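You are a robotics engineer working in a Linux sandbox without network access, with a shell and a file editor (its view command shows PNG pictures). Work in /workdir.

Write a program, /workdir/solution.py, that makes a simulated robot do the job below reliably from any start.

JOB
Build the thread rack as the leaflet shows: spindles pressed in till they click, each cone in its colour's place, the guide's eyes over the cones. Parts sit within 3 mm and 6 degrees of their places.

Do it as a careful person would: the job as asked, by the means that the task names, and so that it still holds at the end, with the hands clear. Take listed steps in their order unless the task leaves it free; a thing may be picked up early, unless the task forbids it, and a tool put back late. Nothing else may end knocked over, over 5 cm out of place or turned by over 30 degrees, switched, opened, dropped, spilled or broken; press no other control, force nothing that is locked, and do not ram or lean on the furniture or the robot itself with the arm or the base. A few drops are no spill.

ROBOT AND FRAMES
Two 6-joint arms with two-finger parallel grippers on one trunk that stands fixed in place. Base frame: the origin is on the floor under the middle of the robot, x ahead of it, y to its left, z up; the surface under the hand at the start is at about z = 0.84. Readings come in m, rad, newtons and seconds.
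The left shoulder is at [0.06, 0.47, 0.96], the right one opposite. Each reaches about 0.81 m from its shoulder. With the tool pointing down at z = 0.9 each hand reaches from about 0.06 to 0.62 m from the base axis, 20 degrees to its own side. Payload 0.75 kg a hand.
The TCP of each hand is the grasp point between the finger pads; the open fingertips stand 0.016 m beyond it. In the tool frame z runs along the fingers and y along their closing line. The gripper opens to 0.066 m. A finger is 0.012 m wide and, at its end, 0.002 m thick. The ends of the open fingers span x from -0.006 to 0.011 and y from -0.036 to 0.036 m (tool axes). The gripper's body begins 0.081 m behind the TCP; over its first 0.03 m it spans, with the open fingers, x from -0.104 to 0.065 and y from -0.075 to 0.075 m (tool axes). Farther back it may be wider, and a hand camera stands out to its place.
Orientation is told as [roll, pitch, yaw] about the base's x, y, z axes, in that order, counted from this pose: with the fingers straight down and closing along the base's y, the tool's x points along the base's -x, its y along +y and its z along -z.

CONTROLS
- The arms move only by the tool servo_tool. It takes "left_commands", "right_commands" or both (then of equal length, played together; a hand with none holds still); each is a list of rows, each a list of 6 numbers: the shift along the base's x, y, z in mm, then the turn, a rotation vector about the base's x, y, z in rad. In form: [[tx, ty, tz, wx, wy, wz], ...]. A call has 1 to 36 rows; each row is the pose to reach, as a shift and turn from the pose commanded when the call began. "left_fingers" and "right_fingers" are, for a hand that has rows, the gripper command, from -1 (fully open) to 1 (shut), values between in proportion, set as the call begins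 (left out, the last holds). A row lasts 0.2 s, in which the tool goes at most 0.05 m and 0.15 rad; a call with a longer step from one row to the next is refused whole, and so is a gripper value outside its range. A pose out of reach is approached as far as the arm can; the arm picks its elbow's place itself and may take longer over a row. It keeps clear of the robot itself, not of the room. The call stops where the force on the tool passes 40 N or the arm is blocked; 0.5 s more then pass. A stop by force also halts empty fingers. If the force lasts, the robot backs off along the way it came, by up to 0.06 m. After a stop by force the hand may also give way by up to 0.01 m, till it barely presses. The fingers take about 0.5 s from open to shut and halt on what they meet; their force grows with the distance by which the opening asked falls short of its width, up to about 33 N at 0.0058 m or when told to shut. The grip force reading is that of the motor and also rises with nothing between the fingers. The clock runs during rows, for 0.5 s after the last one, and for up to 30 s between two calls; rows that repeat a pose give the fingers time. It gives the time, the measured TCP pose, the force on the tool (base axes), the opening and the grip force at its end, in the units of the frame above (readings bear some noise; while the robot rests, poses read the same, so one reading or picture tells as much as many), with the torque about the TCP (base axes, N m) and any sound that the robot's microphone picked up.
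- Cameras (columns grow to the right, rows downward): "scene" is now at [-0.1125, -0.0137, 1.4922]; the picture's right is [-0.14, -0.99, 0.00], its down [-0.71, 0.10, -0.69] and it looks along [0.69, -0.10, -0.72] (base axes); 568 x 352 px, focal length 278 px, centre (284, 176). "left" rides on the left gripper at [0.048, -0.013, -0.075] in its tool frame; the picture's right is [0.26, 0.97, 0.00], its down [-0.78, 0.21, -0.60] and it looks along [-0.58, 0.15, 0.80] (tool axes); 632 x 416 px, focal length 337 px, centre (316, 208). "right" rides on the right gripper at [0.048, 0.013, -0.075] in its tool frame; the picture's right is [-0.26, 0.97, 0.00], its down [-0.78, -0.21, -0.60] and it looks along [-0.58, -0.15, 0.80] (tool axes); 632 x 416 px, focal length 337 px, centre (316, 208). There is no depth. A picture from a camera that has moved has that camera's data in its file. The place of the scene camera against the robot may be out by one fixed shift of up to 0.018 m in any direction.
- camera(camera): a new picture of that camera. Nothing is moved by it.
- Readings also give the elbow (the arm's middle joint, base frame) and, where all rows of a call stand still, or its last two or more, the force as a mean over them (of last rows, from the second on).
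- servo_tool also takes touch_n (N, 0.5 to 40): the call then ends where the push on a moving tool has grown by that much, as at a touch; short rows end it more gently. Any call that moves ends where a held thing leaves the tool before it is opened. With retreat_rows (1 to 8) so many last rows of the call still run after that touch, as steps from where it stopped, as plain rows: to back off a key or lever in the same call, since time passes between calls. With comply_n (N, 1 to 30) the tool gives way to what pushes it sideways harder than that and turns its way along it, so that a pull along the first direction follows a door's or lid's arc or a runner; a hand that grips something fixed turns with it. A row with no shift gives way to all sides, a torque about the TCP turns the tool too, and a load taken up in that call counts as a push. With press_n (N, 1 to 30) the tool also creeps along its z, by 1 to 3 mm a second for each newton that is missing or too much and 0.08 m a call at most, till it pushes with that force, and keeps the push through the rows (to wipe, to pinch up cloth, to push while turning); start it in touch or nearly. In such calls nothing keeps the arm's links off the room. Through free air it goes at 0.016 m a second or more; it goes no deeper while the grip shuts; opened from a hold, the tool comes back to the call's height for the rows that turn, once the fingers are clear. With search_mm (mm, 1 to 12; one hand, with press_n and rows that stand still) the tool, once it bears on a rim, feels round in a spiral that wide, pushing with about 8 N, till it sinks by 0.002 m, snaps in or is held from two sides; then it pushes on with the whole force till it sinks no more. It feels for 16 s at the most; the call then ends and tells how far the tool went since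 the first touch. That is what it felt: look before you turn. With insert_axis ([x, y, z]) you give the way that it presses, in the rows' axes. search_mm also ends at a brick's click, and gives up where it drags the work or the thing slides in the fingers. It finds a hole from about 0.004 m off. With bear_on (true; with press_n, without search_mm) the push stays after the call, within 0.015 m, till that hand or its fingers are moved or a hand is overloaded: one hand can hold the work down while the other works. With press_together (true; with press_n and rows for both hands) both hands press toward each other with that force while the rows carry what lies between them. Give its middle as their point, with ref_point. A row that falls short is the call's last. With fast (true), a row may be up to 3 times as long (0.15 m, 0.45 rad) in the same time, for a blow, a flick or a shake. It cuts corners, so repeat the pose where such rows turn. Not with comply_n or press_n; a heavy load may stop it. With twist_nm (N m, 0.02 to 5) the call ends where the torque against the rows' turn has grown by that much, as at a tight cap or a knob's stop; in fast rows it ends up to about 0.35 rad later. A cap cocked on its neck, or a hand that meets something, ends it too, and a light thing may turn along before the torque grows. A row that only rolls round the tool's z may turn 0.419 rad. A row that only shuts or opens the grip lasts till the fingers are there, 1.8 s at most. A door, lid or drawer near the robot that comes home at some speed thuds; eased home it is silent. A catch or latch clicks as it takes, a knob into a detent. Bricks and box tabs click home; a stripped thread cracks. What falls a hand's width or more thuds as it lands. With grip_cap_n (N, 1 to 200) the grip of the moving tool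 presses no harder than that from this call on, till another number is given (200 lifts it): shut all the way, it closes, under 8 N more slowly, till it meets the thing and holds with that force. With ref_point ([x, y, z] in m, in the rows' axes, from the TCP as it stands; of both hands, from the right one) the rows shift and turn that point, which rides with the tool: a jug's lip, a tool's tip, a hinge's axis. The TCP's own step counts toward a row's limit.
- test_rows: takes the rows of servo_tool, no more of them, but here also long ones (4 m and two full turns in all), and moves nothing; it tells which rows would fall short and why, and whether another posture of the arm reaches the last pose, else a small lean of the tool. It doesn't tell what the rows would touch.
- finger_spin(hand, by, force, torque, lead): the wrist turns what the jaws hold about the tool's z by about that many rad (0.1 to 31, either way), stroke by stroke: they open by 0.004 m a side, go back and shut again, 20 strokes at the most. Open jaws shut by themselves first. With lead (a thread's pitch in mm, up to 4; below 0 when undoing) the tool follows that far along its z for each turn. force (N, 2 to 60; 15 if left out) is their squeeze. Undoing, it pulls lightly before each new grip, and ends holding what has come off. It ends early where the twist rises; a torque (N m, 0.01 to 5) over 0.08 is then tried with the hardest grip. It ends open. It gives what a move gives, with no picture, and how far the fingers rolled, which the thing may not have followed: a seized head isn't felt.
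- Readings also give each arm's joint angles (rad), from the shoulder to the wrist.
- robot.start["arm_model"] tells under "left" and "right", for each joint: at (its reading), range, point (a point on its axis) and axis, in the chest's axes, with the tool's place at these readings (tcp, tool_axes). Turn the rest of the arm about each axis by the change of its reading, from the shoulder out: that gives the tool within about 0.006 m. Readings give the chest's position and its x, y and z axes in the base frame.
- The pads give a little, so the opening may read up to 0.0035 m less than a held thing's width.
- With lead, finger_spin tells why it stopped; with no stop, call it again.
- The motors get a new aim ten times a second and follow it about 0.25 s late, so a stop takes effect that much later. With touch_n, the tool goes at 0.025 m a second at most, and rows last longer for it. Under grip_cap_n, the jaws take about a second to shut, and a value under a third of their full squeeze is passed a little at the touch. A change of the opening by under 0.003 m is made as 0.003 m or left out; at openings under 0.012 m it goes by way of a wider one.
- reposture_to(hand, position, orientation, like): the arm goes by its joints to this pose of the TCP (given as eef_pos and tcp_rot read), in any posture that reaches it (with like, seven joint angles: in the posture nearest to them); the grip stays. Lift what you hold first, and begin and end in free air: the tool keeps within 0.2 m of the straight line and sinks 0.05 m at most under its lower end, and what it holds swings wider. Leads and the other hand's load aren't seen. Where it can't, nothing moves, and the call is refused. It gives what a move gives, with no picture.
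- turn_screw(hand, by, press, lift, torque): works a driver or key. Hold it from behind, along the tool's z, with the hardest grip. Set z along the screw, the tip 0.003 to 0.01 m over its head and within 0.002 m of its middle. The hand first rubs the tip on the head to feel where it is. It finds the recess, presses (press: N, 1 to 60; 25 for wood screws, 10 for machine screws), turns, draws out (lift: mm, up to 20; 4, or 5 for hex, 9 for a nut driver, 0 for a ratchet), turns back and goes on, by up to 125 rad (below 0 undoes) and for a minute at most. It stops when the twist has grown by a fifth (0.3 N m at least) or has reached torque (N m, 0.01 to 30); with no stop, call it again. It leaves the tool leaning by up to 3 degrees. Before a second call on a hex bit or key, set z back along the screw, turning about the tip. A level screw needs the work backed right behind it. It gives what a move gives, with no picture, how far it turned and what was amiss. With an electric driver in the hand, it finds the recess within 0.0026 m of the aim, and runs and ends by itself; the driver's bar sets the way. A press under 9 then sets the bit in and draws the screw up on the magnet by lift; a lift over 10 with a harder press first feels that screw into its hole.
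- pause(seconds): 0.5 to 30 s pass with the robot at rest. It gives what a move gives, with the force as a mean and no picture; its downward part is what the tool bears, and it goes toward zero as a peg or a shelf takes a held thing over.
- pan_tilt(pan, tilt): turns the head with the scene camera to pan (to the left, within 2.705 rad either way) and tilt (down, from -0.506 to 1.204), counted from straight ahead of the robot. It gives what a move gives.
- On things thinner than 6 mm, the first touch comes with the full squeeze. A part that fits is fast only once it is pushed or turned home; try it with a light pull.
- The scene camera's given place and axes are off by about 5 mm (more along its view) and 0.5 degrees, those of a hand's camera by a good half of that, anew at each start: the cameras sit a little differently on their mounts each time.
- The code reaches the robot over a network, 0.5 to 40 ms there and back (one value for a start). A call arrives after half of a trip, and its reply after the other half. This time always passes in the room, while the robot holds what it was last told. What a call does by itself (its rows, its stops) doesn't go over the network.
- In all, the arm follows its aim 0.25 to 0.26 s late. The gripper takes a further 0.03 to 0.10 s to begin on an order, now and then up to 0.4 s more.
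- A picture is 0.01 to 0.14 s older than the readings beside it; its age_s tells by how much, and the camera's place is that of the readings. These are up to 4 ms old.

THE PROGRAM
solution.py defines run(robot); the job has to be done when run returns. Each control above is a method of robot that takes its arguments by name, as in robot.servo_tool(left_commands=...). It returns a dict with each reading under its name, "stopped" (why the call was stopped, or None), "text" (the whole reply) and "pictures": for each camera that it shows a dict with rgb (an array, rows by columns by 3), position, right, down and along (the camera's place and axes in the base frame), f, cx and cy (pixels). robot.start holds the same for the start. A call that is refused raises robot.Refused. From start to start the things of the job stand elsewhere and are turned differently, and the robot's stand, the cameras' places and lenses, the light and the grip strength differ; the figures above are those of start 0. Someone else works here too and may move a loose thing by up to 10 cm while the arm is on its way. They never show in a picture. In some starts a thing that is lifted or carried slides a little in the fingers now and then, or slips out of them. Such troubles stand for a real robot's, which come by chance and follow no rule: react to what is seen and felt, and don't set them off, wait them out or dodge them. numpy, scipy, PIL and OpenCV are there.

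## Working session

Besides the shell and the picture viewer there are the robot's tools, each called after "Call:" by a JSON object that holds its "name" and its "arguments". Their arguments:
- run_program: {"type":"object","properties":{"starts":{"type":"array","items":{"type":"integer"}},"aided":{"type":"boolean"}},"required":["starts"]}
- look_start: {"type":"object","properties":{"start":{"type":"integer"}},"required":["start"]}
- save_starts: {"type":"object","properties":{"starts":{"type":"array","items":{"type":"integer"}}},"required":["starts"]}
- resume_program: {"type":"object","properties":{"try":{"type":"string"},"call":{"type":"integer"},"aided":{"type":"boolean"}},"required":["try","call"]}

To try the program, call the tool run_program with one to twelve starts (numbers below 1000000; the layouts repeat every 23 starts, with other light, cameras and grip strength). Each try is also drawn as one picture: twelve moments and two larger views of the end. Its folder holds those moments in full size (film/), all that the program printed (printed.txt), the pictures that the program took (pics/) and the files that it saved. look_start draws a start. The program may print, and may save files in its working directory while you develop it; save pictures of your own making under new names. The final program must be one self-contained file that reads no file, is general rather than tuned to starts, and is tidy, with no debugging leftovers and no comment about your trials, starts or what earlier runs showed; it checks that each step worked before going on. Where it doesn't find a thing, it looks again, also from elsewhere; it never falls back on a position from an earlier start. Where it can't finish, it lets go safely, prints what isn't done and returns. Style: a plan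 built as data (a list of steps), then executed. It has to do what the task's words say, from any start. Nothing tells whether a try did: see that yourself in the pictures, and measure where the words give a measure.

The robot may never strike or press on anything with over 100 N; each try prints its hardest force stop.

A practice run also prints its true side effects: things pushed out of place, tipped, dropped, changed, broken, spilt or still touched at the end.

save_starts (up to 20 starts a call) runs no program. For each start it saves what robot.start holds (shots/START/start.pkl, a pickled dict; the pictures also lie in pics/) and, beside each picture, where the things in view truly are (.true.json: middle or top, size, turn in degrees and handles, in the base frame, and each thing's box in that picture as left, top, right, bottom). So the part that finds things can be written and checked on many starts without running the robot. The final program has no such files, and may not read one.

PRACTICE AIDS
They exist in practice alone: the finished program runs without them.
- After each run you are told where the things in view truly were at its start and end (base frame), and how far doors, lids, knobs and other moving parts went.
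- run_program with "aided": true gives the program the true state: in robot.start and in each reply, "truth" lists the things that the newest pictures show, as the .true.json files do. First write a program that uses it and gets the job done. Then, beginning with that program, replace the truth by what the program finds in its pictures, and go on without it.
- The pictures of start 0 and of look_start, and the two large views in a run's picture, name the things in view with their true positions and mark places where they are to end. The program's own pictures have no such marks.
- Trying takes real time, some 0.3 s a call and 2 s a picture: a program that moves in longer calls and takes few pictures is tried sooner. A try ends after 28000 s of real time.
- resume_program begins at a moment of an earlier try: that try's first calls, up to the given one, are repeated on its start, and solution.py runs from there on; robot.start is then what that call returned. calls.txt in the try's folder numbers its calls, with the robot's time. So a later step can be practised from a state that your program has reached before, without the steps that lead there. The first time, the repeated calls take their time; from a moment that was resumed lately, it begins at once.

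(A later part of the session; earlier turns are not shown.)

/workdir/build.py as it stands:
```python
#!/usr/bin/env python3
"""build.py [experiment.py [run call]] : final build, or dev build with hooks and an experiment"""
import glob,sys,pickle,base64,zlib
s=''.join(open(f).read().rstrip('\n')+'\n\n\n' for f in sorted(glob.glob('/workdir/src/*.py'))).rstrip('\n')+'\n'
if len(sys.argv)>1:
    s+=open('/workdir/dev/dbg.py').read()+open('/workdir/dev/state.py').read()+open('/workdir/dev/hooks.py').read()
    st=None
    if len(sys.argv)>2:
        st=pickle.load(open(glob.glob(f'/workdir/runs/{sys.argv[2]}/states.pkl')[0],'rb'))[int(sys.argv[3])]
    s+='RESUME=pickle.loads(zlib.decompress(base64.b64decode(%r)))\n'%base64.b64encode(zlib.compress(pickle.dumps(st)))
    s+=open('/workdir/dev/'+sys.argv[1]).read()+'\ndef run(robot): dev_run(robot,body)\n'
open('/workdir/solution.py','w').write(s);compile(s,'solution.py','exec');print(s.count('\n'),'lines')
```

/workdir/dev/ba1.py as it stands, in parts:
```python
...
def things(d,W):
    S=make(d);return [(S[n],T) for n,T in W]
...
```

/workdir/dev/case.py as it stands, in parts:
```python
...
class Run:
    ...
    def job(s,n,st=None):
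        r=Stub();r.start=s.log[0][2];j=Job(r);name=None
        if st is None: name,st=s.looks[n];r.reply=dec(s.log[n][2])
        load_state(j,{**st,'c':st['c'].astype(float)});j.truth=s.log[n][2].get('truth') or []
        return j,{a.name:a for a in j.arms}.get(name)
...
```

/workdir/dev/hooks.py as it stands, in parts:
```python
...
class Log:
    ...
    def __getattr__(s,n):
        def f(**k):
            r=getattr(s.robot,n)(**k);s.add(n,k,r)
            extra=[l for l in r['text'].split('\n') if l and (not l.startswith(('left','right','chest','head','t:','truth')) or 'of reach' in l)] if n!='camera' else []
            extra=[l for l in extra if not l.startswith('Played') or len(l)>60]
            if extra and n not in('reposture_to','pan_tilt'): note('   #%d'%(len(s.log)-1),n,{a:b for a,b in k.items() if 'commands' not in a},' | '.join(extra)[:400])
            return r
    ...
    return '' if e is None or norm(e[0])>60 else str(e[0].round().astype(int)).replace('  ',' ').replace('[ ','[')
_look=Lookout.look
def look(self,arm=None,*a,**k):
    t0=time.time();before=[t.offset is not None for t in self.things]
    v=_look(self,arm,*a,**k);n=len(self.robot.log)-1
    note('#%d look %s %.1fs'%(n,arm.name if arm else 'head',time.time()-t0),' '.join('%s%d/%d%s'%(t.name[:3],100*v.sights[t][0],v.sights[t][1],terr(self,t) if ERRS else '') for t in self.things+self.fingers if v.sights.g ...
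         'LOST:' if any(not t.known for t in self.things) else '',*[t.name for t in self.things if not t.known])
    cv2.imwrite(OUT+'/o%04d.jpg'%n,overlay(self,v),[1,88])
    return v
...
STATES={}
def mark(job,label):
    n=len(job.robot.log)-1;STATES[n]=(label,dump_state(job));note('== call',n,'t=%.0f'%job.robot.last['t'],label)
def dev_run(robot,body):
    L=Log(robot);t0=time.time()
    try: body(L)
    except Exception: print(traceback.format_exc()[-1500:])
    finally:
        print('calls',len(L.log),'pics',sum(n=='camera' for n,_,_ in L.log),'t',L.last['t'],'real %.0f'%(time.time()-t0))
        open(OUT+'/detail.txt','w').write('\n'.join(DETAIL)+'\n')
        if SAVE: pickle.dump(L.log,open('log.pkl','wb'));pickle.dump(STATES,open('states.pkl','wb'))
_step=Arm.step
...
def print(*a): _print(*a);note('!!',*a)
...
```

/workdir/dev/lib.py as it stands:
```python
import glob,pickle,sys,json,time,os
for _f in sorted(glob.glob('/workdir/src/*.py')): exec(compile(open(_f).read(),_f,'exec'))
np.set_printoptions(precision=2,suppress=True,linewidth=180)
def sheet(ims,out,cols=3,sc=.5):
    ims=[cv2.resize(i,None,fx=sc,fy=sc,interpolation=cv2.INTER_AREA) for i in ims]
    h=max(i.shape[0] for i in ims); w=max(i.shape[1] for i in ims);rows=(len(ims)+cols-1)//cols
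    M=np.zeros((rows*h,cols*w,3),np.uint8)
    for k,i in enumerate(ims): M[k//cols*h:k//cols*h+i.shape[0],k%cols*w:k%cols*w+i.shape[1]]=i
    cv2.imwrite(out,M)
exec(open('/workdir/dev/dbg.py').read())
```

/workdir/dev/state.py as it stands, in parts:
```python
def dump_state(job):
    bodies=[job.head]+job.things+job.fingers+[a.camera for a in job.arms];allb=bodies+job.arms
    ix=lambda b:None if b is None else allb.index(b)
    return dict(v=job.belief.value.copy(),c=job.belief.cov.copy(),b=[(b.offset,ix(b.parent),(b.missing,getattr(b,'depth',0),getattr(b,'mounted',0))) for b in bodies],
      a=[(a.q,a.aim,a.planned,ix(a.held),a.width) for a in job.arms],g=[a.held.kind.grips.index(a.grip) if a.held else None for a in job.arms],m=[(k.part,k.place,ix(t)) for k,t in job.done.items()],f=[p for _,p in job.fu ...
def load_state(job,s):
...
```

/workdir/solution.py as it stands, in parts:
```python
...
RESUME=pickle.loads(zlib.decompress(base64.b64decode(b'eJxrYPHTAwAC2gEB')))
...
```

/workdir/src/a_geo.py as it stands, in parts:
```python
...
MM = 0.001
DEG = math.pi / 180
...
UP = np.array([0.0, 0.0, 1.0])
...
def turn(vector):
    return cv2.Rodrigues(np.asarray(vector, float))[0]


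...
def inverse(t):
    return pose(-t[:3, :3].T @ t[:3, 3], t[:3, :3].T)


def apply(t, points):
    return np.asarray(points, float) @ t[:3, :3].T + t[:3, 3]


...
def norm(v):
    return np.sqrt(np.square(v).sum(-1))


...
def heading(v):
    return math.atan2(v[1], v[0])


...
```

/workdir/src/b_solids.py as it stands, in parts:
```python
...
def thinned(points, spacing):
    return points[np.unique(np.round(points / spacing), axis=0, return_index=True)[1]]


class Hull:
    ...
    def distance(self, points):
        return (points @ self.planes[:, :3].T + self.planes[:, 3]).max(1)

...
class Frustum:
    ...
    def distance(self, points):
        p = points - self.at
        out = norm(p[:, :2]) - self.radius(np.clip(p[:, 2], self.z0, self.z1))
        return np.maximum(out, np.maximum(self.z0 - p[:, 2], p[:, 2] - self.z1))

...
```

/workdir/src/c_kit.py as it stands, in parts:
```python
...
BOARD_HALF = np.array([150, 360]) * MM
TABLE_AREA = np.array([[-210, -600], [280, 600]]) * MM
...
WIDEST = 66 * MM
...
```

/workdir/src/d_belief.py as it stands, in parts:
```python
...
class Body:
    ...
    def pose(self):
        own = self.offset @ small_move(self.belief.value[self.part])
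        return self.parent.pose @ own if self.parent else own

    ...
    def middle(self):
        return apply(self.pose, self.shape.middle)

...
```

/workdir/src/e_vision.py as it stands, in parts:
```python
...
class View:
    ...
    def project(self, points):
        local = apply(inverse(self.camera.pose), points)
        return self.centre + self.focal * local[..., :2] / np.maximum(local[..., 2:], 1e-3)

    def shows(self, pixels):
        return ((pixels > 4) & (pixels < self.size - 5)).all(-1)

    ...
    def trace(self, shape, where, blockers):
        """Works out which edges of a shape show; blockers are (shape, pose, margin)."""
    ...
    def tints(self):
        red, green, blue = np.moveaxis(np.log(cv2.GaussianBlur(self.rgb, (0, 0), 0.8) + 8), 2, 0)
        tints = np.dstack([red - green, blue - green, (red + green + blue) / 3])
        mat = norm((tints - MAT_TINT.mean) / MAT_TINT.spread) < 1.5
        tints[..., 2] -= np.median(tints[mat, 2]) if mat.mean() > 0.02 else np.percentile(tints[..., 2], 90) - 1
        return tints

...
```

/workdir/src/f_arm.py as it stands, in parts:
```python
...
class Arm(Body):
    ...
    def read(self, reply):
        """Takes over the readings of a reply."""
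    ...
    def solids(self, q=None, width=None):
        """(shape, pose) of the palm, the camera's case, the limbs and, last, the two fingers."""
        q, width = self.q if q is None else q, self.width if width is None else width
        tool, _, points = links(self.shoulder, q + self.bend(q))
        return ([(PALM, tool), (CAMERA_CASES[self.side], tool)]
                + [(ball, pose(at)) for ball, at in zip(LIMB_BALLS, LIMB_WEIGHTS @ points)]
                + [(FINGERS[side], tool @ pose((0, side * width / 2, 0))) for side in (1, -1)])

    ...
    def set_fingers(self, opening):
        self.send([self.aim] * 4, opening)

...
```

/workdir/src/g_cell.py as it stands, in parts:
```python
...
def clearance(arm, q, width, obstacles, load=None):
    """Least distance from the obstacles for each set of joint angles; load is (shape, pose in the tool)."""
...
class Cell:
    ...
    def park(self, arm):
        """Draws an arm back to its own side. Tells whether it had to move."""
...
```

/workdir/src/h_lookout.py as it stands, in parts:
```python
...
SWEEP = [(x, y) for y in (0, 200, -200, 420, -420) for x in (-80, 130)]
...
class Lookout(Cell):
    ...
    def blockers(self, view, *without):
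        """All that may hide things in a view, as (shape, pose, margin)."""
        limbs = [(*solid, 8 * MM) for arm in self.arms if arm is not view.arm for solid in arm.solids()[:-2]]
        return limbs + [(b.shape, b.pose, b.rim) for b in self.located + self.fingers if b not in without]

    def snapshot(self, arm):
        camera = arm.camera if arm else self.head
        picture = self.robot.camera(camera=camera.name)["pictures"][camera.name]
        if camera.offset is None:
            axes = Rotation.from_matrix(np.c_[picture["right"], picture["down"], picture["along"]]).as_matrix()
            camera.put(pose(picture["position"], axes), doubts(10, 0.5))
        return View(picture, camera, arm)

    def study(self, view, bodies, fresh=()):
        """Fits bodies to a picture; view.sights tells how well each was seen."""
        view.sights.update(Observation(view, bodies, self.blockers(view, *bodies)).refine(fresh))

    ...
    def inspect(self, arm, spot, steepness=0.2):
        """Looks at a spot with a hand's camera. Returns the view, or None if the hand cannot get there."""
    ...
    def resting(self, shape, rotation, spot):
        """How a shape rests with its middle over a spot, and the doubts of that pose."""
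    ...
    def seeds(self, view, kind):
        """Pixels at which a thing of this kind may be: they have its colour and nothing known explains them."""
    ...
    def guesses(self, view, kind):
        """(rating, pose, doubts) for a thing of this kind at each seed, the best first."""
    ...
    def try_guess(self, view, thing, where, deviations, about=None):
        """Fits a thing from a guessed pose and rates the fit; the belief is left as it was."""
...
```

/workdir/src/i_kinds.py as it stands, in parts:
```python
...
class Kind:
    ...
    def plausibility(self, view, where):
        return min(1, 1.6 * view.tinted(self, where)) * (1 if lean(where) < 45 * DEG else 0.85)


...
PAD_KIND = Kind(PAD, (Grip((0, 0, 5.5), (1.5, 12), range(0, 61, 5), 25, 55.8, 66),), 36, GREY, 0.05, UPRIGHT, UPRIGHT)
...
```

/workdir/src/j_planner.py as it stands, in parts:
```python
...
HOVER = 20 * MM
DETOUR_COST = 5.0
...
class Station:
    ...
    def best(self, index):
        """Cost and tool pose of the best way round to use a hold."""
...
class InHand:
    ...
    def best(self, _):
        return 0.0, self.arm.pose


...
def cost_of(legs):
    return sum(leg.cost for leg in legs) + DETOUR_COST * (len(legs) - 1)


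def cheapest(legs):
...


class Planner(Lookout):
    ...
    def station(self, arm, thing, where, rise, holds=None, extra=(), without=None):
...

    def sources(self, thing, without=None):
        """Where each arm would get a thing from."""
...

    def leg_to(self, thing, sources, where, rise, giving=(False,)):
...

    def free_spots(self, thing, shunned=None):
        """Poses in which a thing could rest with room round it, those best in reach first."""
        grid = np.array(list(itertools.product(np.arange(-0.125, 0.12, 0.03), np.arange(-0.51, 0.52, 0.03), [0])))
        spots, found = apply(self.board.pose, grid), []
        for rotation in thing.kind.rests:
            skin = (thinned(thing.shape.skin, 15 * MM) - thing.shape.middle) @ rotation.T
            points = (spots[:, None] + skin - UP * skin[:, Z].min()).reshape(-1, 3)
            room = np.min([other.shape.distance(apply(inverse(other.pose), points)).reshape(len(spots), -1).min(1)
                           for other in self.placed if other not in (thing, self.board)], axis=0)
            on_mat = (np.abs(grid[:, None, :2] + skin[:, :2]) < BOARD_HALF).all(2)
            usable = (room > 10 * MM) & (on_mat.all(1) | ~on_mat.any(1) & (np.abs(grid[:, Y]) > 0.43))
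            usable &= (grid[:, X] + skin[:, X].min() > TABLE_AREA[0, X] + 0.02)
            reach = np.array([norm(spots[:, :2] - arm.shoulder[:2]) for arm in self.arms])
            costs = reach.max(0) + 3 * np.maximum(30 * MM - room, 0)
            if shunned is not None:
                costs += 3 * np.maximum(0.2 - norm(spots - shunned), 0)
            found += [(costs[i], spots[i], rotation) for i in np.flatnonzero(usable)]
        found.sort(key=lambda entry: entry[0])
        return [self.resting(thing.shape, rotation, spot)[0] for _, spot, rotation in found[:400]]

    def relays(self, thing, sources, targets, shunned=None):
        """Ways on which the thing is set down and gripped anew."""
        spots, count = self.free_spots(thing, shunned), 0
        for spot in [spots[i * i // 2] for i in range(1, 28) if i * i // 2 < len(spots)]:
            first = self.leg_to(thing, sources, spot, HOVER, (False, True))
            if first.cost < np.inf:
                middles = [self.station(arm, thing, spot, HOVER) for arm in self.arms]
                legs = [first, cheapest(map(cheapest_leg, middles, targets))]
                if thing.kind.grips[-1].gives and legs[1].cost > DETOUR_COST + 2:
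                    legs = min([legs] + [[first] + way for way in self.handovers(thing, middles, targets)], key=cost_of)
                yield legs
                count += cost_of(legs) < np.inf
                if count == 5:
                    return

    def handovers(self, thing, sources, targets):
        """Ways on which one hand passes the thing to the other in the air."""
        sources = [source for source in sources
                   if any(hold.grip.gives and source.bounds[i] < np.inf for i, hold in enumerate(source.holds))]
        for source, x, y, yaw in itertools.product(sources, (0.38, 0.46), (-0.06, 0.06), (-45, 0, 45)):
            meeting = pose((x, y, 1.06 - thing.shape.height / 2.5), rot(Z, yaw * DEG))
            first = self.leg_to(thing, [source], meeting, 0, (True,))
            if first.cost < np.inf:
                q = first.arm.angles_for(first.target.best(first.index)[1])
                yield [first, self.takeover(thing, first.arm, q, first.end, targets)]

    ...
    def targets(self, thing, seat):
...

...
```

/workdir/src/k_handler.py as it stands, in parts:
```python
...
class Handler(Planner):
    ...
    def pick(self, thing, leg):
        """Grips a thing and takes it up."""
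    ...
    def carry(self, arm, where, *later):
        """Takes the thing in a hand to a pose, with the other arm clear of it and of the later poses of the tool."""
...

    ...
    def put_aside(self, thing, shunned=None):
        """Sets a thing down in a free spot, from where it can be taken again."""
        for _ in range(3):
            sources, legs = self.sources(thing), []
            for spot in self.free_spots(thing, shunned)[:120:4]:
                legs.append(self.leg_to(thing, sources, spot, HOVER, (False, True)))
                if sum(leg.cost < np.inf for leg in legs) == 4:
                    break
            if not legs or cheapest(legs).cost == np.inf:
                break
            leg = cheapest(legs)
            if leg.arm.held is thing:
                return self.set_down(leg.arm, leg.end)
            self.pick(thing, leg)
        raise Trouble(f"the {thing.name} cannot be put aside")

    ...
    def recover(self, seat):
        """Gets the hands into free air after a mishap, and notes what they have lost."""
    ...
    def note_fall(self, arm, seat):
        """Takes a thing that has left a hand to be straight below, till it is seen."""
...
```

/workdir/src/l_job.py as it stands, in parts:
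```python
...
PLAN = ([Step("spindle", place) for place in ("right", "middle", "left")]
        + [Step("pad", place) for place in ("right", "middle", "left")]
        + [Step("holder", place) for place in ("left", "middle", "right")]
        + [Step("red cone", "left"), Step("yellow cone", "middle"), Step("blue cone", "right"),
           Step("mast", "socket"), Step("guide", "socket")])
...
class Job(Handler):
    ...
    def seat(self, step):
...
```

```bash
cd /workdir; grep -h "^#208 \|^#205 \|^#20[0-9] look" runs/027_start28/detail.txt | cut -c1-200; grep -B1 -A1 "^#248 \|^#264 \|^#276 " runs/027_start36/detail.txt | cut -c1-170; cat > dev/v3.py <<'EOF'
exec(open('/workdir/dev/case.py').read())
R=Run('027_start40')
for n in (330,334):
    j,arm=R.job(n);v=j.snapshot(arm);j.study(v,j.placed+(j.fingers if arm else []))
    tp=[x for x in j.truth if x['name']=='cone pad' and x['centre'][0]>.64][0]['centre'];px=v.project(np.array(tp)+[0,0,.004])
    print(n,px,'tint',[v.tints[int(px[1])+dy,int(px[0])+dx].round(2) for dx,dy in((-3,0),(3,1))] if arm is None else v.tints[int(px[1]),int(px[0])+20])
    for t in j.pads:
        if not t.mounted: t.missing=True
    print(' seeds',j.seeds(v,PAD_KIND))
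    for r,w,d in j.guesses(v,PAD_KIND)[:6]:
        s,w2=j.try_guess(v,[t for t in j.pads if not t.mounted][0],w,d);print('  %.2f'%r,w[:3,3]*1000,'fit %.2f'%s,'plaus %.2f'%PAD_KIND.plausibility(v,w2))
EOF
python3 dev/v3.py
```

```text
#200 look left 1.1s bas94/118[-1 -6 0] pad89/96[1 -5 0] pad83/86[1 -4 1] gui86/145[-1 -4 0] fin96/78 fin96/75 
#206 look right 1.5s boa74/17 pad93/101[1 -4 0] fin85/75 fin96/78 
#208 look right 1.4s pad85/84[0 -4 0] fin85/75 fin97/78 
      step r z 972.9 miss [0.4 0.1 2.6] F [ 4.7  6.5 -1. ] w 52.4
#248 look left 5.7s boa99/20 bas82/329[0 5 0] red80/121[3 5 0] pad31/52[1 4 -1] pad89/64[1 5 1] hol99/31[1 4 0] hol74/58[2 6 0] spi68/57[-1 5 0] spi80/101[-1 5 0] gui59/1
  > refit_held #248 0.3s 0.86
--
      step r z 972.9 miss [ 0.6 -0.7  1.5] F [ 3.8  6.1 -1.7] w 52.4
#264 look left 8.9s boa98/20 bas84/322[0 5 0] red82/113[3 5 0] pad35/53[2 4 0] pad87/69[1 5 0] hol98/33[1 4 0] hol75/54[2 6 0] spi61/59[0 5 0] spi80/101[-1 5 0] gui54/223
  > refit_held #264 0.3s 0.90
--
  > refit_held #275 0.5s 0.69
#276 look left 9.3s boa99/20 bas83/295[0 5 0] red83/122[3 5 0] pad20/51[3 4 4] pad68/36[1 5 0] hol76/63[2 6 0] spi71/51[0 5 0] spi80/101[-1 5 0] gui55/216[-1 3 0] fin83/7
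  > refit_held #276 0.3s 0.84
330 [507.05 169.3 ] tint [-0.08  0.06  0.32]
 seeds []
334 [196.26 131.44] tint [array([-0.09,  0.08,  0.12], dtype=float32), array([-0.09,  0.08,  0.14], dtype=float32)]
 seeds [(np.int64(270), np.int64(123)), (np.int64(327), np.int64(122)), (np.int64(305), np.int64(120)), (np.int64(248), np.int64(124)), (np.int64(458), np.int64(165)), (np.int64(426), np.int64(158)), (np.int64(352), np.int64(120))]
  0.20 [ 615.1  -373.09  847.4 ] fit 0.69 plaus 0.69
  0.16 [ 626.8  -294.76  845.9 ] fit 0.84 plaus 1.00
  0.11 [720.2   56.47 840.  ] fit 0.61 plaus 0.65
  0.09 [ 720.26 -173.72  840.  ] fit 0.60 plaus 0.40
  0.07 [625.09 -41.24 846.35] fit 0.58 plaus 0.65
  0.06 [ 353.22 -703.77  840.  ] fit 0.22 plaus 0.67
```

```bash
cd /workdir && ./ov.py 027_start36 027_start28 027_start32 | cut -c1-260 | sed 's/ watch//g'; grep -B14 -A8 "left the tool" runs/027_start36/detail.txt | cut -c1-150 | head -30
```

```text
## 027_start36
   20 surveyed +20/6
   69 spindle right +49/11 R45/36 rf.55 rf.68 rf.64 rf.53 14s
  115 spindle middle +46/11 R45/36 rf.62 20s
  159 spindle left +44/11 L40/36 rf.53 rf.69 rf.67 14s
  205 pad right +46/11 R40/5 rf.72 rf.63
  289 pad middle +84/15 R50/5* rf.78 rf.68 rf.86 rf.67 rf.90 rf.69 rf.84
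  340 pad left +51/11 L40/5 rf.75 rf.86 rf.60
  388 holder left +48/11 R30/21
  435 holder middle +47/11 R30/21
  481 holder right +46/11 R30/21 rf.83
  530 red cone +49/11 R50/62
  579 yellow cone +49/11 R50/62
  640 blue cone +61/15 R50/62 {#593  stopped in row 8 (right hand): the held thing left the tool; the commanded pose is now th} [the right arm was stopped: stopped in row 8 (right hand): the held thi] recove R50/62
  701 mast socket +61/15 L70/90 L69/90 hand_o
  748 guide socket +47/11 R45/13 rf.75
  end [!! The thread rack is built.] [!! calls 752 pics 173 t 1229.7 real 2103]
## 027_start28
   20 surveyed +20/6
   65 spindle right +45/11 R50/54 rf.72 11s
  107 spindle middle +42/11 R55/54 noWatch 17s
  171 spindle left +64/15 L45/36 rf.28 rf.23 rf.65 rf.64 8s
  260 pad right +89/18 L25/5 rf.64 rf.60 set_do L25/5?moved L0/5 rf.59 rf.80 rf.73
  343 pad middle +83/16 L25/5 rf.63 set_do R35/5 rf.62 rf.74
  394 pad left +51/11 L35/5 rf.54 rf.53
  444 holder left +50/11 R24/21
  490 holder middle +46/11 R24/21
  541 holder right +51/11 R6/21 rf.76
  594 red cone +53/11 R50/62
  641 yellow cone +47/11 R50/62
  688 blue cone +47/11 R50/62
  747 mast socket +59/15 L70/90 L69/90 hand_o
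  798 guide socket +51/11 R50/13
  end [!! The thread rack is built.] [!! calls 801 pics 181 t 1302.3 real 2119]
## 027_start32
   21 surveyed +21/6
   68 spindle right +47/11 R55/54 14s
  108 spindle middle +40/11 R55/54 noWatch 14s
  156 spindle left +48/11 L45/36 rf.51 rf.71 14s
  236 pad right +80/16 L25/5 rf.59 rf.64 set_do L20/5 rf.84 rf.73 rf.82
  315 pad middle +79/16 L25/5 rf.64 rf.63 set_do L20/5 rf.65 rf.76
  365 pad left +50/11 L35/5 rf.70 rf.65 rf.71
  411 holder left +46/11 R36/21
  455 holder middle +44/11 R18/21 rf.55
  501 holder right +46/11 R30/21
  548 red cone +47/11 R50/62 rf.88
  593 yellow cone +45/11 R50/62 rf.86
  638 blue cone +45/11 R50/62
  701 mast socket +63/15 L70/90 L69/90 hand_o
  807 guide socket +106/24 R50/13 rf.74 [the guide has not gone home] recove R70/16
  end [!! The thread rack is built.] [!! calls 810 pics 188 t 1249.9 real 2196]
#579 look right 1.5s boa78/23 bas89/158[0 5 0] red81/21[-1 5 0] yel86/260[-1 4 0] pad69/21[-1 4 1] pad80/48[-1 4 0] pad81/78[1 4 1] hol91/128[0 4 0] s
== call 579 t=990 yellow cone middle [-0.6  0.5 -0.4]
#580 look head 1.4s boa95/135 bas89/131[0 5 0] red82/83[-1 5 0] yel83/88[-1 4 0] blu87/108[2 3 0] pad86/18[-1 4 1] pad87/31[-1 4 1] pad94/38[1 4 1] ho
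  > plan_legs #580 0.1s blue cone R50/62(0.9)
#582 look right 0.7s boa99/30 blu86/231[2 3 0] fin94/72 fin97/74 
#584 look right 0.9s boa91/14 blu85/264[2 3 0] fin94/72 fin98/74 
      step r z 922.4 miss [ 0.1 -0.3 -0.9] F [ 1.7 -1.3  2.3] w 65.9
      step r z 918.5 miss [-0.3  0.1 -0.8] F [ 1.  -0.2  1.4] w 65.9
      step r z 914.6 miss [-0.4 -0.1  0.4] F [ 3.1 -1.1  1. ] w 65.9
  > grasp #588 12.7s True blue cone w 44.3 F 33
      step r z 919.6 miss [ 0.9 -0.8 -1.1] F [ 0.   0.9 -5.3] w 44.3
      step r z 924.6 miss [-0.3 -0.3 -0.6] F [-0.1 -0.2 -5.5] w 44.3
#592 look right 1.0s boa92/14 blu76/227[2 3 0] fin90/69 fin94/48 
  > plan_legs #592 0.0s blue cone R50/62(0.5)
   #593 servo_tool {} stopped in row 8 (right hand): the held thing left the tool; the commanded pose is now the measured one
!! blue cone, right: the right arm was stopped: stopped in row 8 (right hand): the held thing left the tool; the commanded pose is now the measured on
  > recover #595 0.9s 
#596 look head 1.6s boa94/132 bas88/131[0 5 0] red81/82[-1 5 0] yel81/88[-1 4 0] blu88/99[3 1 0] pad87/19[-1 4 1] pad88/31[-1 4 1] pad94/38[1 4 1] hol
  > plan_legs #596 0.1s blue cone R50/62(0.9)
#598 look right 0.6s boa91/29 blu85/223[1 3 0] fin95/72 fin99/74 
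#600 look right 0.7s boa86/15 blu85/263[1 3 0] fin95/72 fin98/74 
      step r z 923.0 miss [-1.5  0.3 -2.2] F [ 2.2 -0.9  2.2] w 65.9
      step r z 920.2 miss [-0.7  0.2 -1.1] F [ 3.  -0.8  1.3] w 65.9
      step r z 917.3 miss [-1.  -0.3 -2.2] F [ 1.5 -0.4  1.5] w 65.9
```

```bash
cd /workdir && export OMP_NUM_THREADS=1 OPENBLAS_NUM_THREADS=1; cat > dev/v4.py <<'EOF'
exec(open('/workdir/dev/case.py').read())
# in-hand pose of the held thing before each look
for a in sys.argv[1:]:
    k,part=a.split(':');R=Run('*'+k if '_' in k else '027_start'+k);prev=None
    for n in sorted(R.looks):
        if n>=len(R.log): continue
        j,arm=R.job(n)
        for h in j.arms:
            if h.held and part in h.held.name:
                t=inverse(h.pose)@h.held.pose;m=apply(t,h.held.shape.middle)*1000
                s='%s #%d %s w %.1f mid %s tilt %.0f'%(k,n,h.name[0],h.width*1000,m.round(1),math.atan2(-t[0,2],-t[2,2])/DEG)
                key=np.r_[m,h.width*2000,math.atan2(-t[0,2],-t[2,2])/DEG/2]
                if prev is None or prev[0] is not j.things.index(h.held) or np.abs(key-prev[1]).max()>1.2: print(s);prev=(j.things.index(h.held),key)
EOF
python3 dev/v4.py 52:pad 36:pad 28:pad | head -50
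```

```text
52 #180 r w 51.1 mid [ 0.9  0.  13.7] tilt -40
52 #197 r w 51.1 mid [ 0.4 -0.4 14.9] tilt -39
52 #226 l w 52.0 mid [ 2.2 -0.  13.3] tilt -25
52 #228 l w 51.8 mid [ 1.   0.4 15.6] tilt -27
52 #253 r w 52.6 mid [-1.5 -0.  14.2] tilt -41
52 #261 r w 50.9 mid [-2.1 -0.2 15.1] tilt -40
52 #262 r w 50.9 mid [-1.8 -0.3 17.5] tilt -38
52 #266 r w 50.9 mid [-1.  -0.1 16. ] tilt -40
52 #281 r w 8.6 mid [-1.7 -0.3 16.9] tilt -40
52 #316 l w 52.6 mid [ 8.8 -0.  14.9] tilt 35
52 #319 l w 52.6 mid [ 8.6  0.1 16.6] tilt 35
52 #340 l w 52.6 mid [ 1.5 -0.  12.4] tilt -45
52 #346 l w 52.6 mid [ 0.   0.5 15.2] tilt -43
52 #350 l w 52.6 mid [ 0.9  0.3 13.7] tilt -45
52 #375 l w 52.6 mid [-1.6  0.3 11.2] tilt -45
52 #378 l w 52.6 mid [ 1.1  0.1 12.1] tilt -45
52 #379 l w 52.6 mid [ 0.6  0.3 13.9] tilt -45
52 #382 l w 52.6 mid [ 1.6  0.1 12.3] tilt -45
52 #393 l w 52.6 mid [ 0.5  0.3 14.1] tilt -44
52 #399 l w 52.6 mid [ 1.3  0.2 12.7] tilt -45
36 #173 r w 52.9 mid [-1.6 -0.  13.2] tilt -41
36 #177 r w 51.6 mid [-0.3 -0.2 13.8] tilt -40
36 #178 r w 51.6 mid [-0.7 -0.5 15.2] tilt -37
36 #182 r w 51.6 mid [ 0.4 -0.1 13.2] tilt -40
36 #222 r w 52.4 mid [ 8.8  0.  13.3] tilt 50
36 #227 r w 52.4 mid [ 7.8  0.  15. ] tilt 50
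36 #233 r w 52.4 mid [ 8.3 -0.2 12.1] tilt 51
36 #248 r w 52.4 mid [ 7.3 -0.5 16.1] tilt 50
36 #261 r w 52.4 mid [ 8.4 -0.2 12.4] tilt 51
36 #264 r w 52.4 mid [ 7.3 -0.5 16.1] tilt 49
36 #275 r w 52.1 mid [ 8.6 -0.2 12.5] tilt 51
36 #276 r w 52.1 mid [ 7.6 -0.6 15.7] tilt 50
36 #303 l w 52.4 mid [ 1.1  0.  13.6] tilt -40
36 #311 l w 52.1 mid [ 0.1  0.6 16.5] tilt -37
36 #317 l w 52.1 mid [ 1.6  0.3 13.7] tilt -41
28 #189 l w 52.9 mid [ 2.4  0.  14.2] tilt -10
28 #225 r w 51.8 mid [-2.2  0.  13.1] tilt -35
28 #231 r w 51.5 mid [-3.  -0.5 14.6] tilt -32
28 #235 r w 51.2 mid [-2.2 -0.2 13.3] tilt -33
28 #246 r w 51.2 mid [-3.5 -0.4 15.2] tilt -30
28 #279 l w 52.6 mid [-0.9 -0.  15.2] tilt -26
28 #307 r w 52.6 mid [ 1.2 -0.  13.1] tilt -35
28 #358 l w 52.9 mid [ 1.1  0.  13.5] tilt -35
```

```bash
cd /workdir && export OMP_NUM_THREADS=1 OPENBLAS_NUM_THREADS=1; cat dev/tw.py; cat > dev/p1.py <<'EOF'
exec(open('/workdir/dev/case.py').read())
for k in ('30','31','43'):
    R=Run('027_start'+k);n=max(R.marks);j,_=R.job(n,R.marks[n][1]);seat=j.seat(PLAN[3]);print(k,R.marks[n][0],seat.pose[:3,3]*1000)
    t=j.pads[0]
    for st in j.targets(t,seat):
        print(' ',st.arm.name,' '.join('%d%s:%.1f/%.1f'%(math.acos(-h.pose[2,2])/DEG+.5,'*' if h.pose[2,0]<-.01 else '',st.bounds[i],st.best(i)[0]) for i,h in enumerate(st.holds) if st.bounds[i]<np.inf))
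    st=j.targets(t,seat)[1];i=int(np.argmin(st.bounds));us=np.argsort(st.costs[i])[:8]
    for u in us:
        q=st.q[:,i,u];print('   az %.0f'%(heading(st.tools[i,u][:3,2])/DEG),'cost %.1f'%st.costs[i,u],'low',clearance(st.arm,q[:3],.066,st.ground)*1000,'room',clearance(st.arm,q,.066,st.others)*1000)
    break
EOF
python3 dev/p1.py
```

```text
exec(open('/workdir/dev/lib.py').read())
class R: pass
BC={k:c for c,ks in {(.46,-.09):(0,5,6,9,10,15,16,18,21,22),(.46,-.04):(1,11),(.46,-.14):(13,17),(.46,-.19):(12,19),(.51,-.14):(2,),(.51,-.04):(3,7,8,14,20),(.51,.01):(4,)}.items() for k in ks}
def true_world(s):
    r=R();r.start=st=pickle.load(open(f'/workdir/shots/{s}/start.pkl','rb'));T={}
    for f in glob.glob(f'/workdir/shots/{s}/pics/*.true.json'):
        for x in json.load(open(f))['things']: T[x['name'],tuple(x['centre'])]=x
    by=lambda n:[x for x in T.values() if x['name']==n]
    j=Job(r);b=BC[s%23];j.board.put(pose((b[0],b[1],BOARD_TOP)),doubts(0,0))
    for stand,part,place in zip(j.stands,j.spindles+[j.mast],STAND_PLACES+[MAST_BLOCK_PLACE]):
        stand.put(j.board.pose@at(*place),doubts(0,0),j.board);part.put(stand.pose,doubts(0,0),stand);part.depth=stand.shape.height
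    j.furniture[1:]=[(TABLE_TOP,j.board.pose),(LEAFLET,j.board.pose@at(315,-17,-11))]
    j.base.put(j.board.pose@at(65,0),doubts(0,0))
    g=(by('thread guide')+[dict(yaw=-90,centre=[b[0]-.086,b[1]])])[0];R_=rot(Z,(g['yaw']+90)*DEG);j.guide.put(pose(np.r_[g['centre'][:2],BOARD_TOP]+R_@[.031,0,0],R_),doubts(0,0))
    for ts,n in((j.pads,'cone pad'),(j.holders,'cone holder'),(list(j.cones.values()),'cone of thread')):
        xs=by(n)
        if len(xs)<3: print('missing',n,s)
        for t,x in zip(ts,xs):
            R_=rot(Z,(x['yaw']+float(os.environ.get('YAW',0)))*DEG)@rot(Y,x['tilt']*DEG) if x['tilt']>45 else np.eye(3)
            t.put(j.resting(t.shape,R_,np.array(x['centre']))[0],doubts(0,0))
    for a in j.arms: a.q=np.r_[PARKED*[a.side,1,1],0,1,0]
    return j
30 spindle left [-0.1 -0.   1.2] [ 548.91 -122.99  869.56]
  left 60:2.3/inf
  right 15:0.9/1.2 15*:1.0/1.0 20:0.6/0.9 20*:0.3/0.3 25:0.6/1.0 25*:0.3/0.3 30:0.6/1.1 30*:0.3/0.3 35:0.5/0.6 35*:0.3/0.3 40:0.5/0.7 40*:0.4/0.7 45:0.6/0.8 45*:0.6/1.3 50:0.6/3.1 50*:0.6/1.6 55:0.6/inf 55*:0.7/2.6 60:0.7/inf 60*:0.7/inf
   az 40 cost 0.3 low [ 1.57 11.88 30.  ] room [18.21 27.61 30.   27.71]
   az 30 cost 0.3 low [ 1.57 11.88 30.  ] room [18.21 27.61 30.   27.68]
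   az 50 cost 0.4 low [ 1.58 11.88 30.  ] room [18.21 27.61 30.   27.74]
   az 20 cost 0.4 low [ 1.56 11.88 30.  ] room [18.21 27.61 30.   27.67]
   az 60 cost 0.4 low [ 1.59 11.88 30.  ] room [18.21 27.61 30.   27.77]
   az 10 cost 0.4 low [ 1.56 11.88 30.  ] room [13.92 22.75 30.   27.66]
   az 70 cost 0.4 low [ 1.6  11.88 30.  ] room [18.21 27.61 30.   27.81]
   az 0 cost 0.4 low [ 1.56 11.88 30.  ] room [ 9.34 17.28 30.   27.65]
```

```bash
cd /workdir && export OMP_NUM_THREADS=1 OPENBLAS_NUM_THREADS=1; cat > dev/p1.py <<'EOF'
exec(open('/workdir/dev/case.py').read())
R=Run('027_start30');n=max(R.marks);j,_=R.job(n,R.marks[n][1]);seat=j.seat(PLAN[3])
t=j.pads[0];print([p.pose[:3,3].round(3) for p in j.pads])
src=j.sources(t);tg=j.targets(t,seat)
spots=j.free_spots(t);print(len(spots))
for i,spot in enumerate(spots[:24]):
    first=j.leg_to(t,src,spot,HOVER,(False,True));mid=[j.station(a,t,spot,HOVER) for a in j.arms]
    print(i,(spot[:3,3]*1000).round(),'first %.1f'%first.cost,['%.1f'%l.cost for l in map(cheapest_leg,mid,tg)])
EOF
python3 dev/p1.py
```

```text
[array([0.59, 0.22, 0.85]), array([0.48, 0.32, 0.85]), array([0.39, 0.27, 0.85])]
75
0 [441. 202. 851.] first 2.3 ['inf', 'inf']
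1 [471. 202. 851.] first 2.3 ['inf', 'inf']
2 [411. 202. 851.] first 2.2 ['inf', 'inf']
3 [ 411. -248.  851.] first inf ['inf', '1.2']
4 [471. 232. 851.] first 2.2 ['inf', 'inf']
5 [ 441. -248.  851.] first inf ['inf', '3.1']
6 [501. 202. 851.] first 2.4 ['inf', 'inf']
7 [561. 202. 851.] first 2.7 ['inf', 'inf']
8 [531. 202. 851.] first 2.3 ['inf', 'inf']
9 [501. 232. 851.] first 2.2 ['inf', 'inf']
10 [ 591. -218.  851.] first inf ['inf', '1.5']
11 [591. 202. 851.] first 5.1 ['inf', 'inf']
12 [ 621. -218.  851.] first inf ['inf', '1.4']
13 [ 561. -248.  851.] first inf ['inf', '2.8']
14 [621. 202. 851.] first 4.4 ['inf', 'inf']
15 [ 561. -218.  851.] first inf ['inf', '3.2']
16 [ 621. -248.  851.] first inf ['inf', '1.7']
17 [ 591. -248.  851.] first inf ['inf', '2.0']
18 [621. 232. 851.] first 5.6 ['inf', 'inf']
19 [381. 412. 840.] first 2.1 ['inf', 'inf']
20 [411. 412. 840.] first 2.1 ['inf', 'inf']
21 [621. 262. 851.] first inf ['inf', 'inf']
22 [441. 412. 840.] first 2.1 ['inf', 'inf']
23 [381. 442. 840.] first 2.1 ['inf', 'inf']
```

```bash
cd /workdir && export OMP_NUM_THREADS=1 OPENBLAS_NUM_THREADS=1; cat dev/t3.py; python3 - <<'EOF'
s=open('src/j_planner.py').read()
a=s.index('    def free_spots');b=s.index('    def handovers')
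s=s[:a]+'''    def free_spots(self, thing, shunned=None):
        """Poses in which a thing could rest with room round it, well apart, those best in reach first."""
        grid = np.array(list(itertools.product(range(-132, 121, 12), range(-516, 517, 12), [0]))) * MM
        spots, found, chosen = apply(self.board.pose, grid), [], []
        reach = np.max([norm(spots[:, :2] - arm.shoulder[:2]) for arm in self.arms], axis=0)
        for rotation in thing.kind.rests:
            skin = (thinned(thing.shape.skin, 12 * MM) - thing.shape.middle) @ rotation.T
            points = (spots[:, None] + skin - UP * skin[:, Z].min()).reshape(-1, 3)
            room = np.min([other.shape.distance(apply(inverse(other.pose), points)).reshape(len(spots), -1).min(1)
                           for other in self.placed if other not in (thing, self.board)], axis=0)
            on_mat = (np.abs(grid[:, None, :2] + skin[:, :2]) < BOARD_HALF).all(2)
            usable = (room > 7 * MM) & ((on_mat.mean(1) > 0.8) | ~on_mat.any(1) & (np.abs(grid[:, Y]) > 0.43))
            usable &= (grid[:, X] + skin[:, X].min() > TABLE_AREA[0, X] + 0.02)
            costs = reach + 3 * np.maximum(30 * MM - room, 0)
            if shunned is not None:
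                costs += 3 * np.maximum(0.2 - norm(spots - shunned), 0)
            found += [(costs[i], spots[i], rotation) for i in np.flatnonzero(usable)]
        for _, spot, rotation in sorted(found, key=lambda entry: entry[0]):
            apart = (15 + len(chosen)) * MM
            if all(norm(spot - other) > apart for other, turned in chosen if turned is rotation):
                chosen.append((spot, rotation))
        return [self.resting(thing.shape, rotation, spot)[0] for spot, rotation in chosen]

    def relays(self, thing, sources, targets):
        """Ways on which the thing is set down and gripped anew."""
        count = 0
        for spot in self.free_spots(thing):
            first = self.leg_to(thing, sources, spot, HOVER, (False, True))
            if first.cost < np.inf:
                middles = [self.station(arm, thing, spot, HOVER) for arm in self.arms]
                legs = [first, cheapest(map(cheapest_leg, middles, targets))]
                if thing.kind.grips[-1].gives and legs[1].cost > DETOUR_COST + 2:
                    legs = min([legs] + [[first] + way for way in self.handovers(thing, middles, targets)], key=cost_of)
                yield legs
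                count += cost_of(legs) < np.inf
                if count == 5:
                    return

'''+s[b:]
open('src/j_planner.py','w').write(s)
s=open('src/k_handler.py').read()
s=s.replace("self.free_spots(thing, shunned)[:120:4]","self.free_spots(thing, shunned)")
open('src/k_handler.py','w').write(s)
EOF
python3 dev/p1.py | head -12
```

```text
exec(open('/workdir/dev/tw.py').read())
def show(l):
    if l.cost==np.inf: return 'NONE'
    h=l.hold
    return '%s%d/%d(%.1f)'%(l.arm.name[0].upper(),math.acos(-h.pose[2,2])/DEG+.5,h.grip.spot[2],l.cost)+('*' if h.pose[2,0]<-.01 else '')
for s in map(int,sys.argv[1:]):
    j=true_world(s);out=[];t0=time.time()
    for step in PLAN:
        seat=j.seat(step);ts=[t for t in j.things if t.name==step.part and t not in j.done.values()]
        ways=[(j.plan_legs(t,seat),t) for t in ts if t.known] if os.environ.get('ONLY',step.part)==step.part else []
        legs,t=min(ways,key=lambda w:cost_of(w[0]),default=([],ts[0]));j.done[step]=t
        if legs: out.append(step.part[:3]+':'+'+'.join(map(show,legs)))
        t.put(seat.pose,doubts(0,0),seat.host)
    print(s,(j.board.pose[:2,3]*100).round(),'%.0fs'%(time.time()-t0),' '.join(out),flush=True)
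[array([0.59, 0.22, 0.85]), array([0.48, 0.32, 0.85]), array([0.39, 0.27, 0.85])]
48
0 [410.  10. 851.] first 5.3 ['inf', '4.8']
1 [386.  94. 851.] first 2.3 ['inf', '1.7']
2 [410. -86. 851.] first 8.1 ['inf', '3.9']
3 [434.  94. 851.] first 2.3 ['inf', '3.4']
4 [458. 106. 851.] first 3.0 ['inf', '4.5']
5 [ 386. -218.  851.] first inf ['inf', '1.2']
6 [482.  94. 851.] first 2.9 ['inf', '3.1']
7 [ 386. -170.  851.] first 6.4 ['inf', '2.1']
8 [458. 202. 851.] first 2.3 ['inf', 'inf']
9 [ 386. -242.  851.] first inf ['inf', '1.2']
```

```bash
cd /workdir && export OMP_NUM_THREADS=1 OPENBLAS_NUM_THREADS=1; (python3 dev/t3.py $(seq 0 22) > /tmp/t3.txt 2>&1 &); cat > dev/v5.py <<'EOF'
exec(open('/workdir/dev/case.py').read())
import collections
S=collections.defaultdict(list)
for k in (28,30,31,32,34,36,40,42,43,25,35,52):
    R=Run('027_start%d'%k);ns=sorted(R.looks)
    for n in ns[2:12]+ns[12:100:5]:
        if n>=len(R.log) or (k in(25,35,52) and n>60): continue
        j,arm=R.job(n);v=j.snapshot(arm)
        for t in j.located:
            if t.kind.tint is None and t is not j.mast or t.parent in j.arms or t.mounted: continue
            kind=t.kind;core=apply(t.pose,np.vstack([.6*s.corners+.4*s.corners.mean(0) for s in kind.shape.solids[kind.coloured]]))
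            if len(v.trace(t.shape,t.pose,j.blockers(v,t)).points)<.85*len(v.trace(t.shape,t.pose,[]).points): continue
            px=v.project(core)
            if not v.shows(px).all(): continue
            c,r=px.round().astype(int).T;S[t.name,'hand' if arm else 'head'].append(np.median(v.tints[r,c],0))
for k in sorted(S):
    a=np.array(S[k]);print(k,len(a),*['%s'%np.percentile(a[:,i],[2,50,98]) for i in range(3)])
EOF
python3 dev/v5.py
```

```text
('base', 'hand') 3 [-0.1  -0.05  0.04] [-0.12 -0.04 -0.02] [0.95 0.95 0.97]
('base', 'head') 9 [-0.04 -0.    0.07] [-0.11 -0.04 -0.  ] [0.88 0.99 1.09]
('blue cone', 'hand') 16 [-0.5  -0.21 -0.06] [0.08 0.34 0.71] [-0.53 -0.12  0.03]
('blue cone', 'head') 16 [-0.33 -0.28 -0.15] [0.43 0.56 0.61] [-0.12  0.07  0.35]
('guide', 'hand') 39 [-0.18 -0.06 -0.  ] [0.   0.06 0.12] [-0.76 -0.47 -0.08]
('guide', 'head') 18 [-0.19 -0.14 -0.05] [0.   0.05 0.1 ] [-0.61 -0.38 -0.26]
('holder', 'hand') 88 [-0.26 -0.06  0.01] [-0.02  0.07  0.12] [-1.08 -0.59  0.31]
('holder', 'head') 63 [-0.15 -0.09  0.01] [-0.    0.05  0.11] [-0.83 -0.56 -0.33]
('mast', 'head') 9 [-0.01  0.02  0.11] [-0.1  -0.05 -0.02] [0.28 0.33 0.47]
('pad', 'hand') 20 [-0.13 -0.07 -0.02] [0.03 0.08 0.11] [0.27 0.52 0.71]
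('pad', 'head') 35 [-0.1  -0.06 -0.01] [0.02 0.06 0.11] [0.34 0.62 0.8 ]
('red cone', 'hand') 14 [0.25 0.46 1.07] [-0.05  0.    0.07] [-0.54 -0.09  0.17]
('red cone', 'head') 17 [0.25 0.84 0.95] [-0.04  0.02  0.08] [-0.42 -0.11  0.76]
('yellow cone', 'hand') 11 [0.04 0.16 0.21] [-1.11 -0.75 -0.14] [-0.41 -0.15  0.42]
('yellow cone', 'head') 19 [0.11 0.18 0.26] [-0.88 -0.79 -0.66] [0.15 0.33 0.5 ]
```

```bash
cd /workdir && cat > dev/x8.py <<'EOF'
def body(robot):
    j=Job(robot);load_state(j,RESUME[1])
    def drop(t,spot,lean_=(0,.15,0)):
        try:
            where=pose(apply(j.board.pose,np.array(spot)*MM),turn(lean_))
            leg=j.leg_to(t,j.sources(t),where,0,(False,True))
            if leg.cost==np.inf: return print(t.name,'no leg')
            j.pick(t,leg);arm=leg.arm
            j.carry(arm,leg.end)
            arm.set_fingers(WIDEST);robot.pause(seconds=2);j.note_fall(arm,j.seat(PLAN[0]));j.park(arm);j.park(arm.partner)
            print(t.name,t.middle*1000)
        except Trouble as e: print(t.name,e);j.recover(j.seat(PLAN[0]))
    drop(j.spindles[0],(-100,130,40),(.1,.1,0))
    drop(j.spindles[1],(-90,430,50))
    drop(j.spindles[2],(60,50,50),(.12,0,0))
    drop(j.mast,(-100,230,50),(-.1,.05,0))
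    drop(min(j.holders,key=lambda t:t.middle[0]-9*(t.middle[0]<.33)*-1),(0,-170,90),(.2,0,0))
    drop(min(j.pads,key=lambda t:t.middle[0]),(30,60,110),(.1,0,0))
    mark(j,'dropped')
    j.look()
    for x,y in SWEEP:
        spot=apply(j.board.pose,np.array([x,y,20])*MM)
        for arm in sorted(j.arms,key=lambda a:norm(spot-a.shoulder)):
            if j.inspect(arm,spot,.3): break
EOF
python3 - <<'EOF'
s=open('/workdir/dev/hooks.py').read()
s=s.replace("    t0=time.time();before=[t.offset is not None for t in self.things]\n","    t0=time.time();st=dump_state(self);st['c']=st['c'].astype(np.float32);LOOKS[len(self.robot.log)]=(arm and arm.name,st)\n")
s=s.replace("_look=Lookout.look\n","_look=Lookout.look;LOOKS={}\n").replace("pickle.dump(STATES,open('states.pkl','wb'))","pickle.dump(STATES,open('states.pkl','wb'));pickle.dump(LOOKS,open('looks.pkl','wb'))")
s=s.replace("not l.startswith(('left','right','chest','head','t:','truth'))","not l.startswith(('left','right','chest','head','t:','truth','force stops so far','Force stops so far'))")
open('/workdir/dev/hooks.py','w').write(s)
EOF
grep -m2 "stops so far" runs/027_start25/detail.txt | cut -c1-80; ./build.py x8.py 025_start29 21; cat /tmp/t3.txt | cut -c1-330 | sed 's/spi:[^ ]* //g; s/hol:R[^ +]* //g; s/\(red\|yel\|blu\):R[^ +]* //g'
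```

```text
   #83 servo_tool {} stops so far: 1, the hardest at 40 N | stopped in row 8 (ri
   #87 servo_tool {} stops so far: 1, the hardest at 40 N
2237 lines
0 [46. -9.] 25s pad:R55/5(7.0)* pad:L25/5(0.7)+R25/5(1.7) pad:L30/5(3.2) mas:L70/90(1.1)+R70/170(1.2) gui:R50/13(1.5)
```

Call:
{"name": "resume_program", "arguments": {"try": "025_start29", "call": 21, "aided": true}}

```text
start 29: the program ran to its end; ended at 278 s after 96 calls; force stops 0; side effects: ts mast is still touched; picture: runs/028_start29/film.png
truly, at the start (base frame, m): cone pad middle [0.33, 0.185, 0.855], turned 132.0 degrees; cone holder middle [0.403, -0.267, 0.869], turned -94.0 degrees; cone pad middle [0.416, 0.251, 0.855], turned -73.0 degrees; cone holder middle [0.296, -0.24, 0.864], turned -165.0 degrees; cone pad middle [0.643, 0.212, 0.844], turned -150.0 degrees; cone holder middle [0.58, -0.3, 0.869], turned 104.0 degrees; cone of thread middle [0.555, -0.37, 0.904], turned -90.0 degrees; cone of thread middle [0.304, -0.523, 0.862], turned 1.0 degrees; cone of thread middle [0.407, -0.442, 0.904], turned 27.0 degrees; square mast middle [0.51, 0.235, 0.951], turned -90.0 degrees; thread guide middle [0.374, -0.09, 0.862], turned -90.0 degrees; spindle middle [0.365, 0.09, 0.896], turned -90.0 degrees; spindle middle [0.46, 0.09, 0.896], turned -90.0 degrees; spindle middle [0.555, 0.09, 0.896], turned -90.0 degrees; thread kit board middle [0.46, -0.09, 0.86], turned -90.0 degrees; thread rack base middle [0.525, -0.09, 0.873], turned -90.0 degrees
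truly, at the end (base frame, m): cone pad middle [0.33, 0.185, 0.855], turned 132.0 degrees; cone holder middle [0.46, -0.254, 0.869], turned 176.0 degrees; cone pad middle [0.416, 0.251, 0.855], turned -73.0 degrees; cone holder middle [0.296, -0.24, 0.864], turned -165.0 degrees; cone pad middle [0.643, 0.212, 0.844], turned -150.0 degrees; cone holder middle [0.58, -0.3, 0.869], turned 104.0 degrees; cone of thread middle [0.555, -0.37, 0.904], turned -90.0 degrees; cone of thread middle [0.304, -0.523, 0.862], turned 1.0 degrees; cone of thread middle [0.407, -0.442, 0.904], turned 26.0 degrees; square mast middle [0.508, 0.234, 1.005], turned -90.0 degrees; thread guide middle [0.374, -0.09, 0.862], turned -90.0 degrees; spindle middle [0.356, -0.024, 0.859], turned 35.0 degrees; spindle middle [0.475, 0.367, 0.845], turned 51.0 degrees; spindle middle [0.555, 0.09, 0.896], turned -90.0 degrees; thread rack base middle [0.525, -0.09, 0.873], turned -90.0 degrees; thread kit board middle [0.46, -0.09, 0.86], turned -90.0 degrees
spindle [366.4  36.2 896. ]
spindle [378.7 338.9 885. ]
spindle the left arm does not reach
mast the left arm does not reach
holder the left arm has no free way back
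Traceback (most recent call last):
  File "solution.py", line 2166, in dev_run
    try: body(L)
         ~~~~^^^
  File "solution.py", line 2229, in body
    drop(min(j.pads,key=lambda t:t.middle[0]),(30,60,110),(.1,0,0))
         ~~~^^^^^^^^^^^^^^^^^^^^^^^^^^^^^^^^^
  File "solution.py", line 2229, in <lambda>
    drop(min(j.pads,key=lambda t:t.middle[0]),(30,60,110),(.1,0,0))
                                 ^^^^^^^^
  File "solution.py", line 480, in middle
    return apply(self.pose, self.shape.middle)
                 ^^^^^^^^^
  File "solution.py", line 471, in pose
    own = self.offset @ small_move(self.belief.value[self.part])
          ~~~~~~~~~~~~^~~~~~~~~~~~~~~~~~~~~~~~~~~~~~~~~~~~~~~~~~
ValueError: matmul: Input operand 0 does not have enough dimensions (has 0, gufunc core with signature (n?,k),(k,m?)->(n?,m?) requires 1)

calls 97 pics 15 t 278.1 real 342
```

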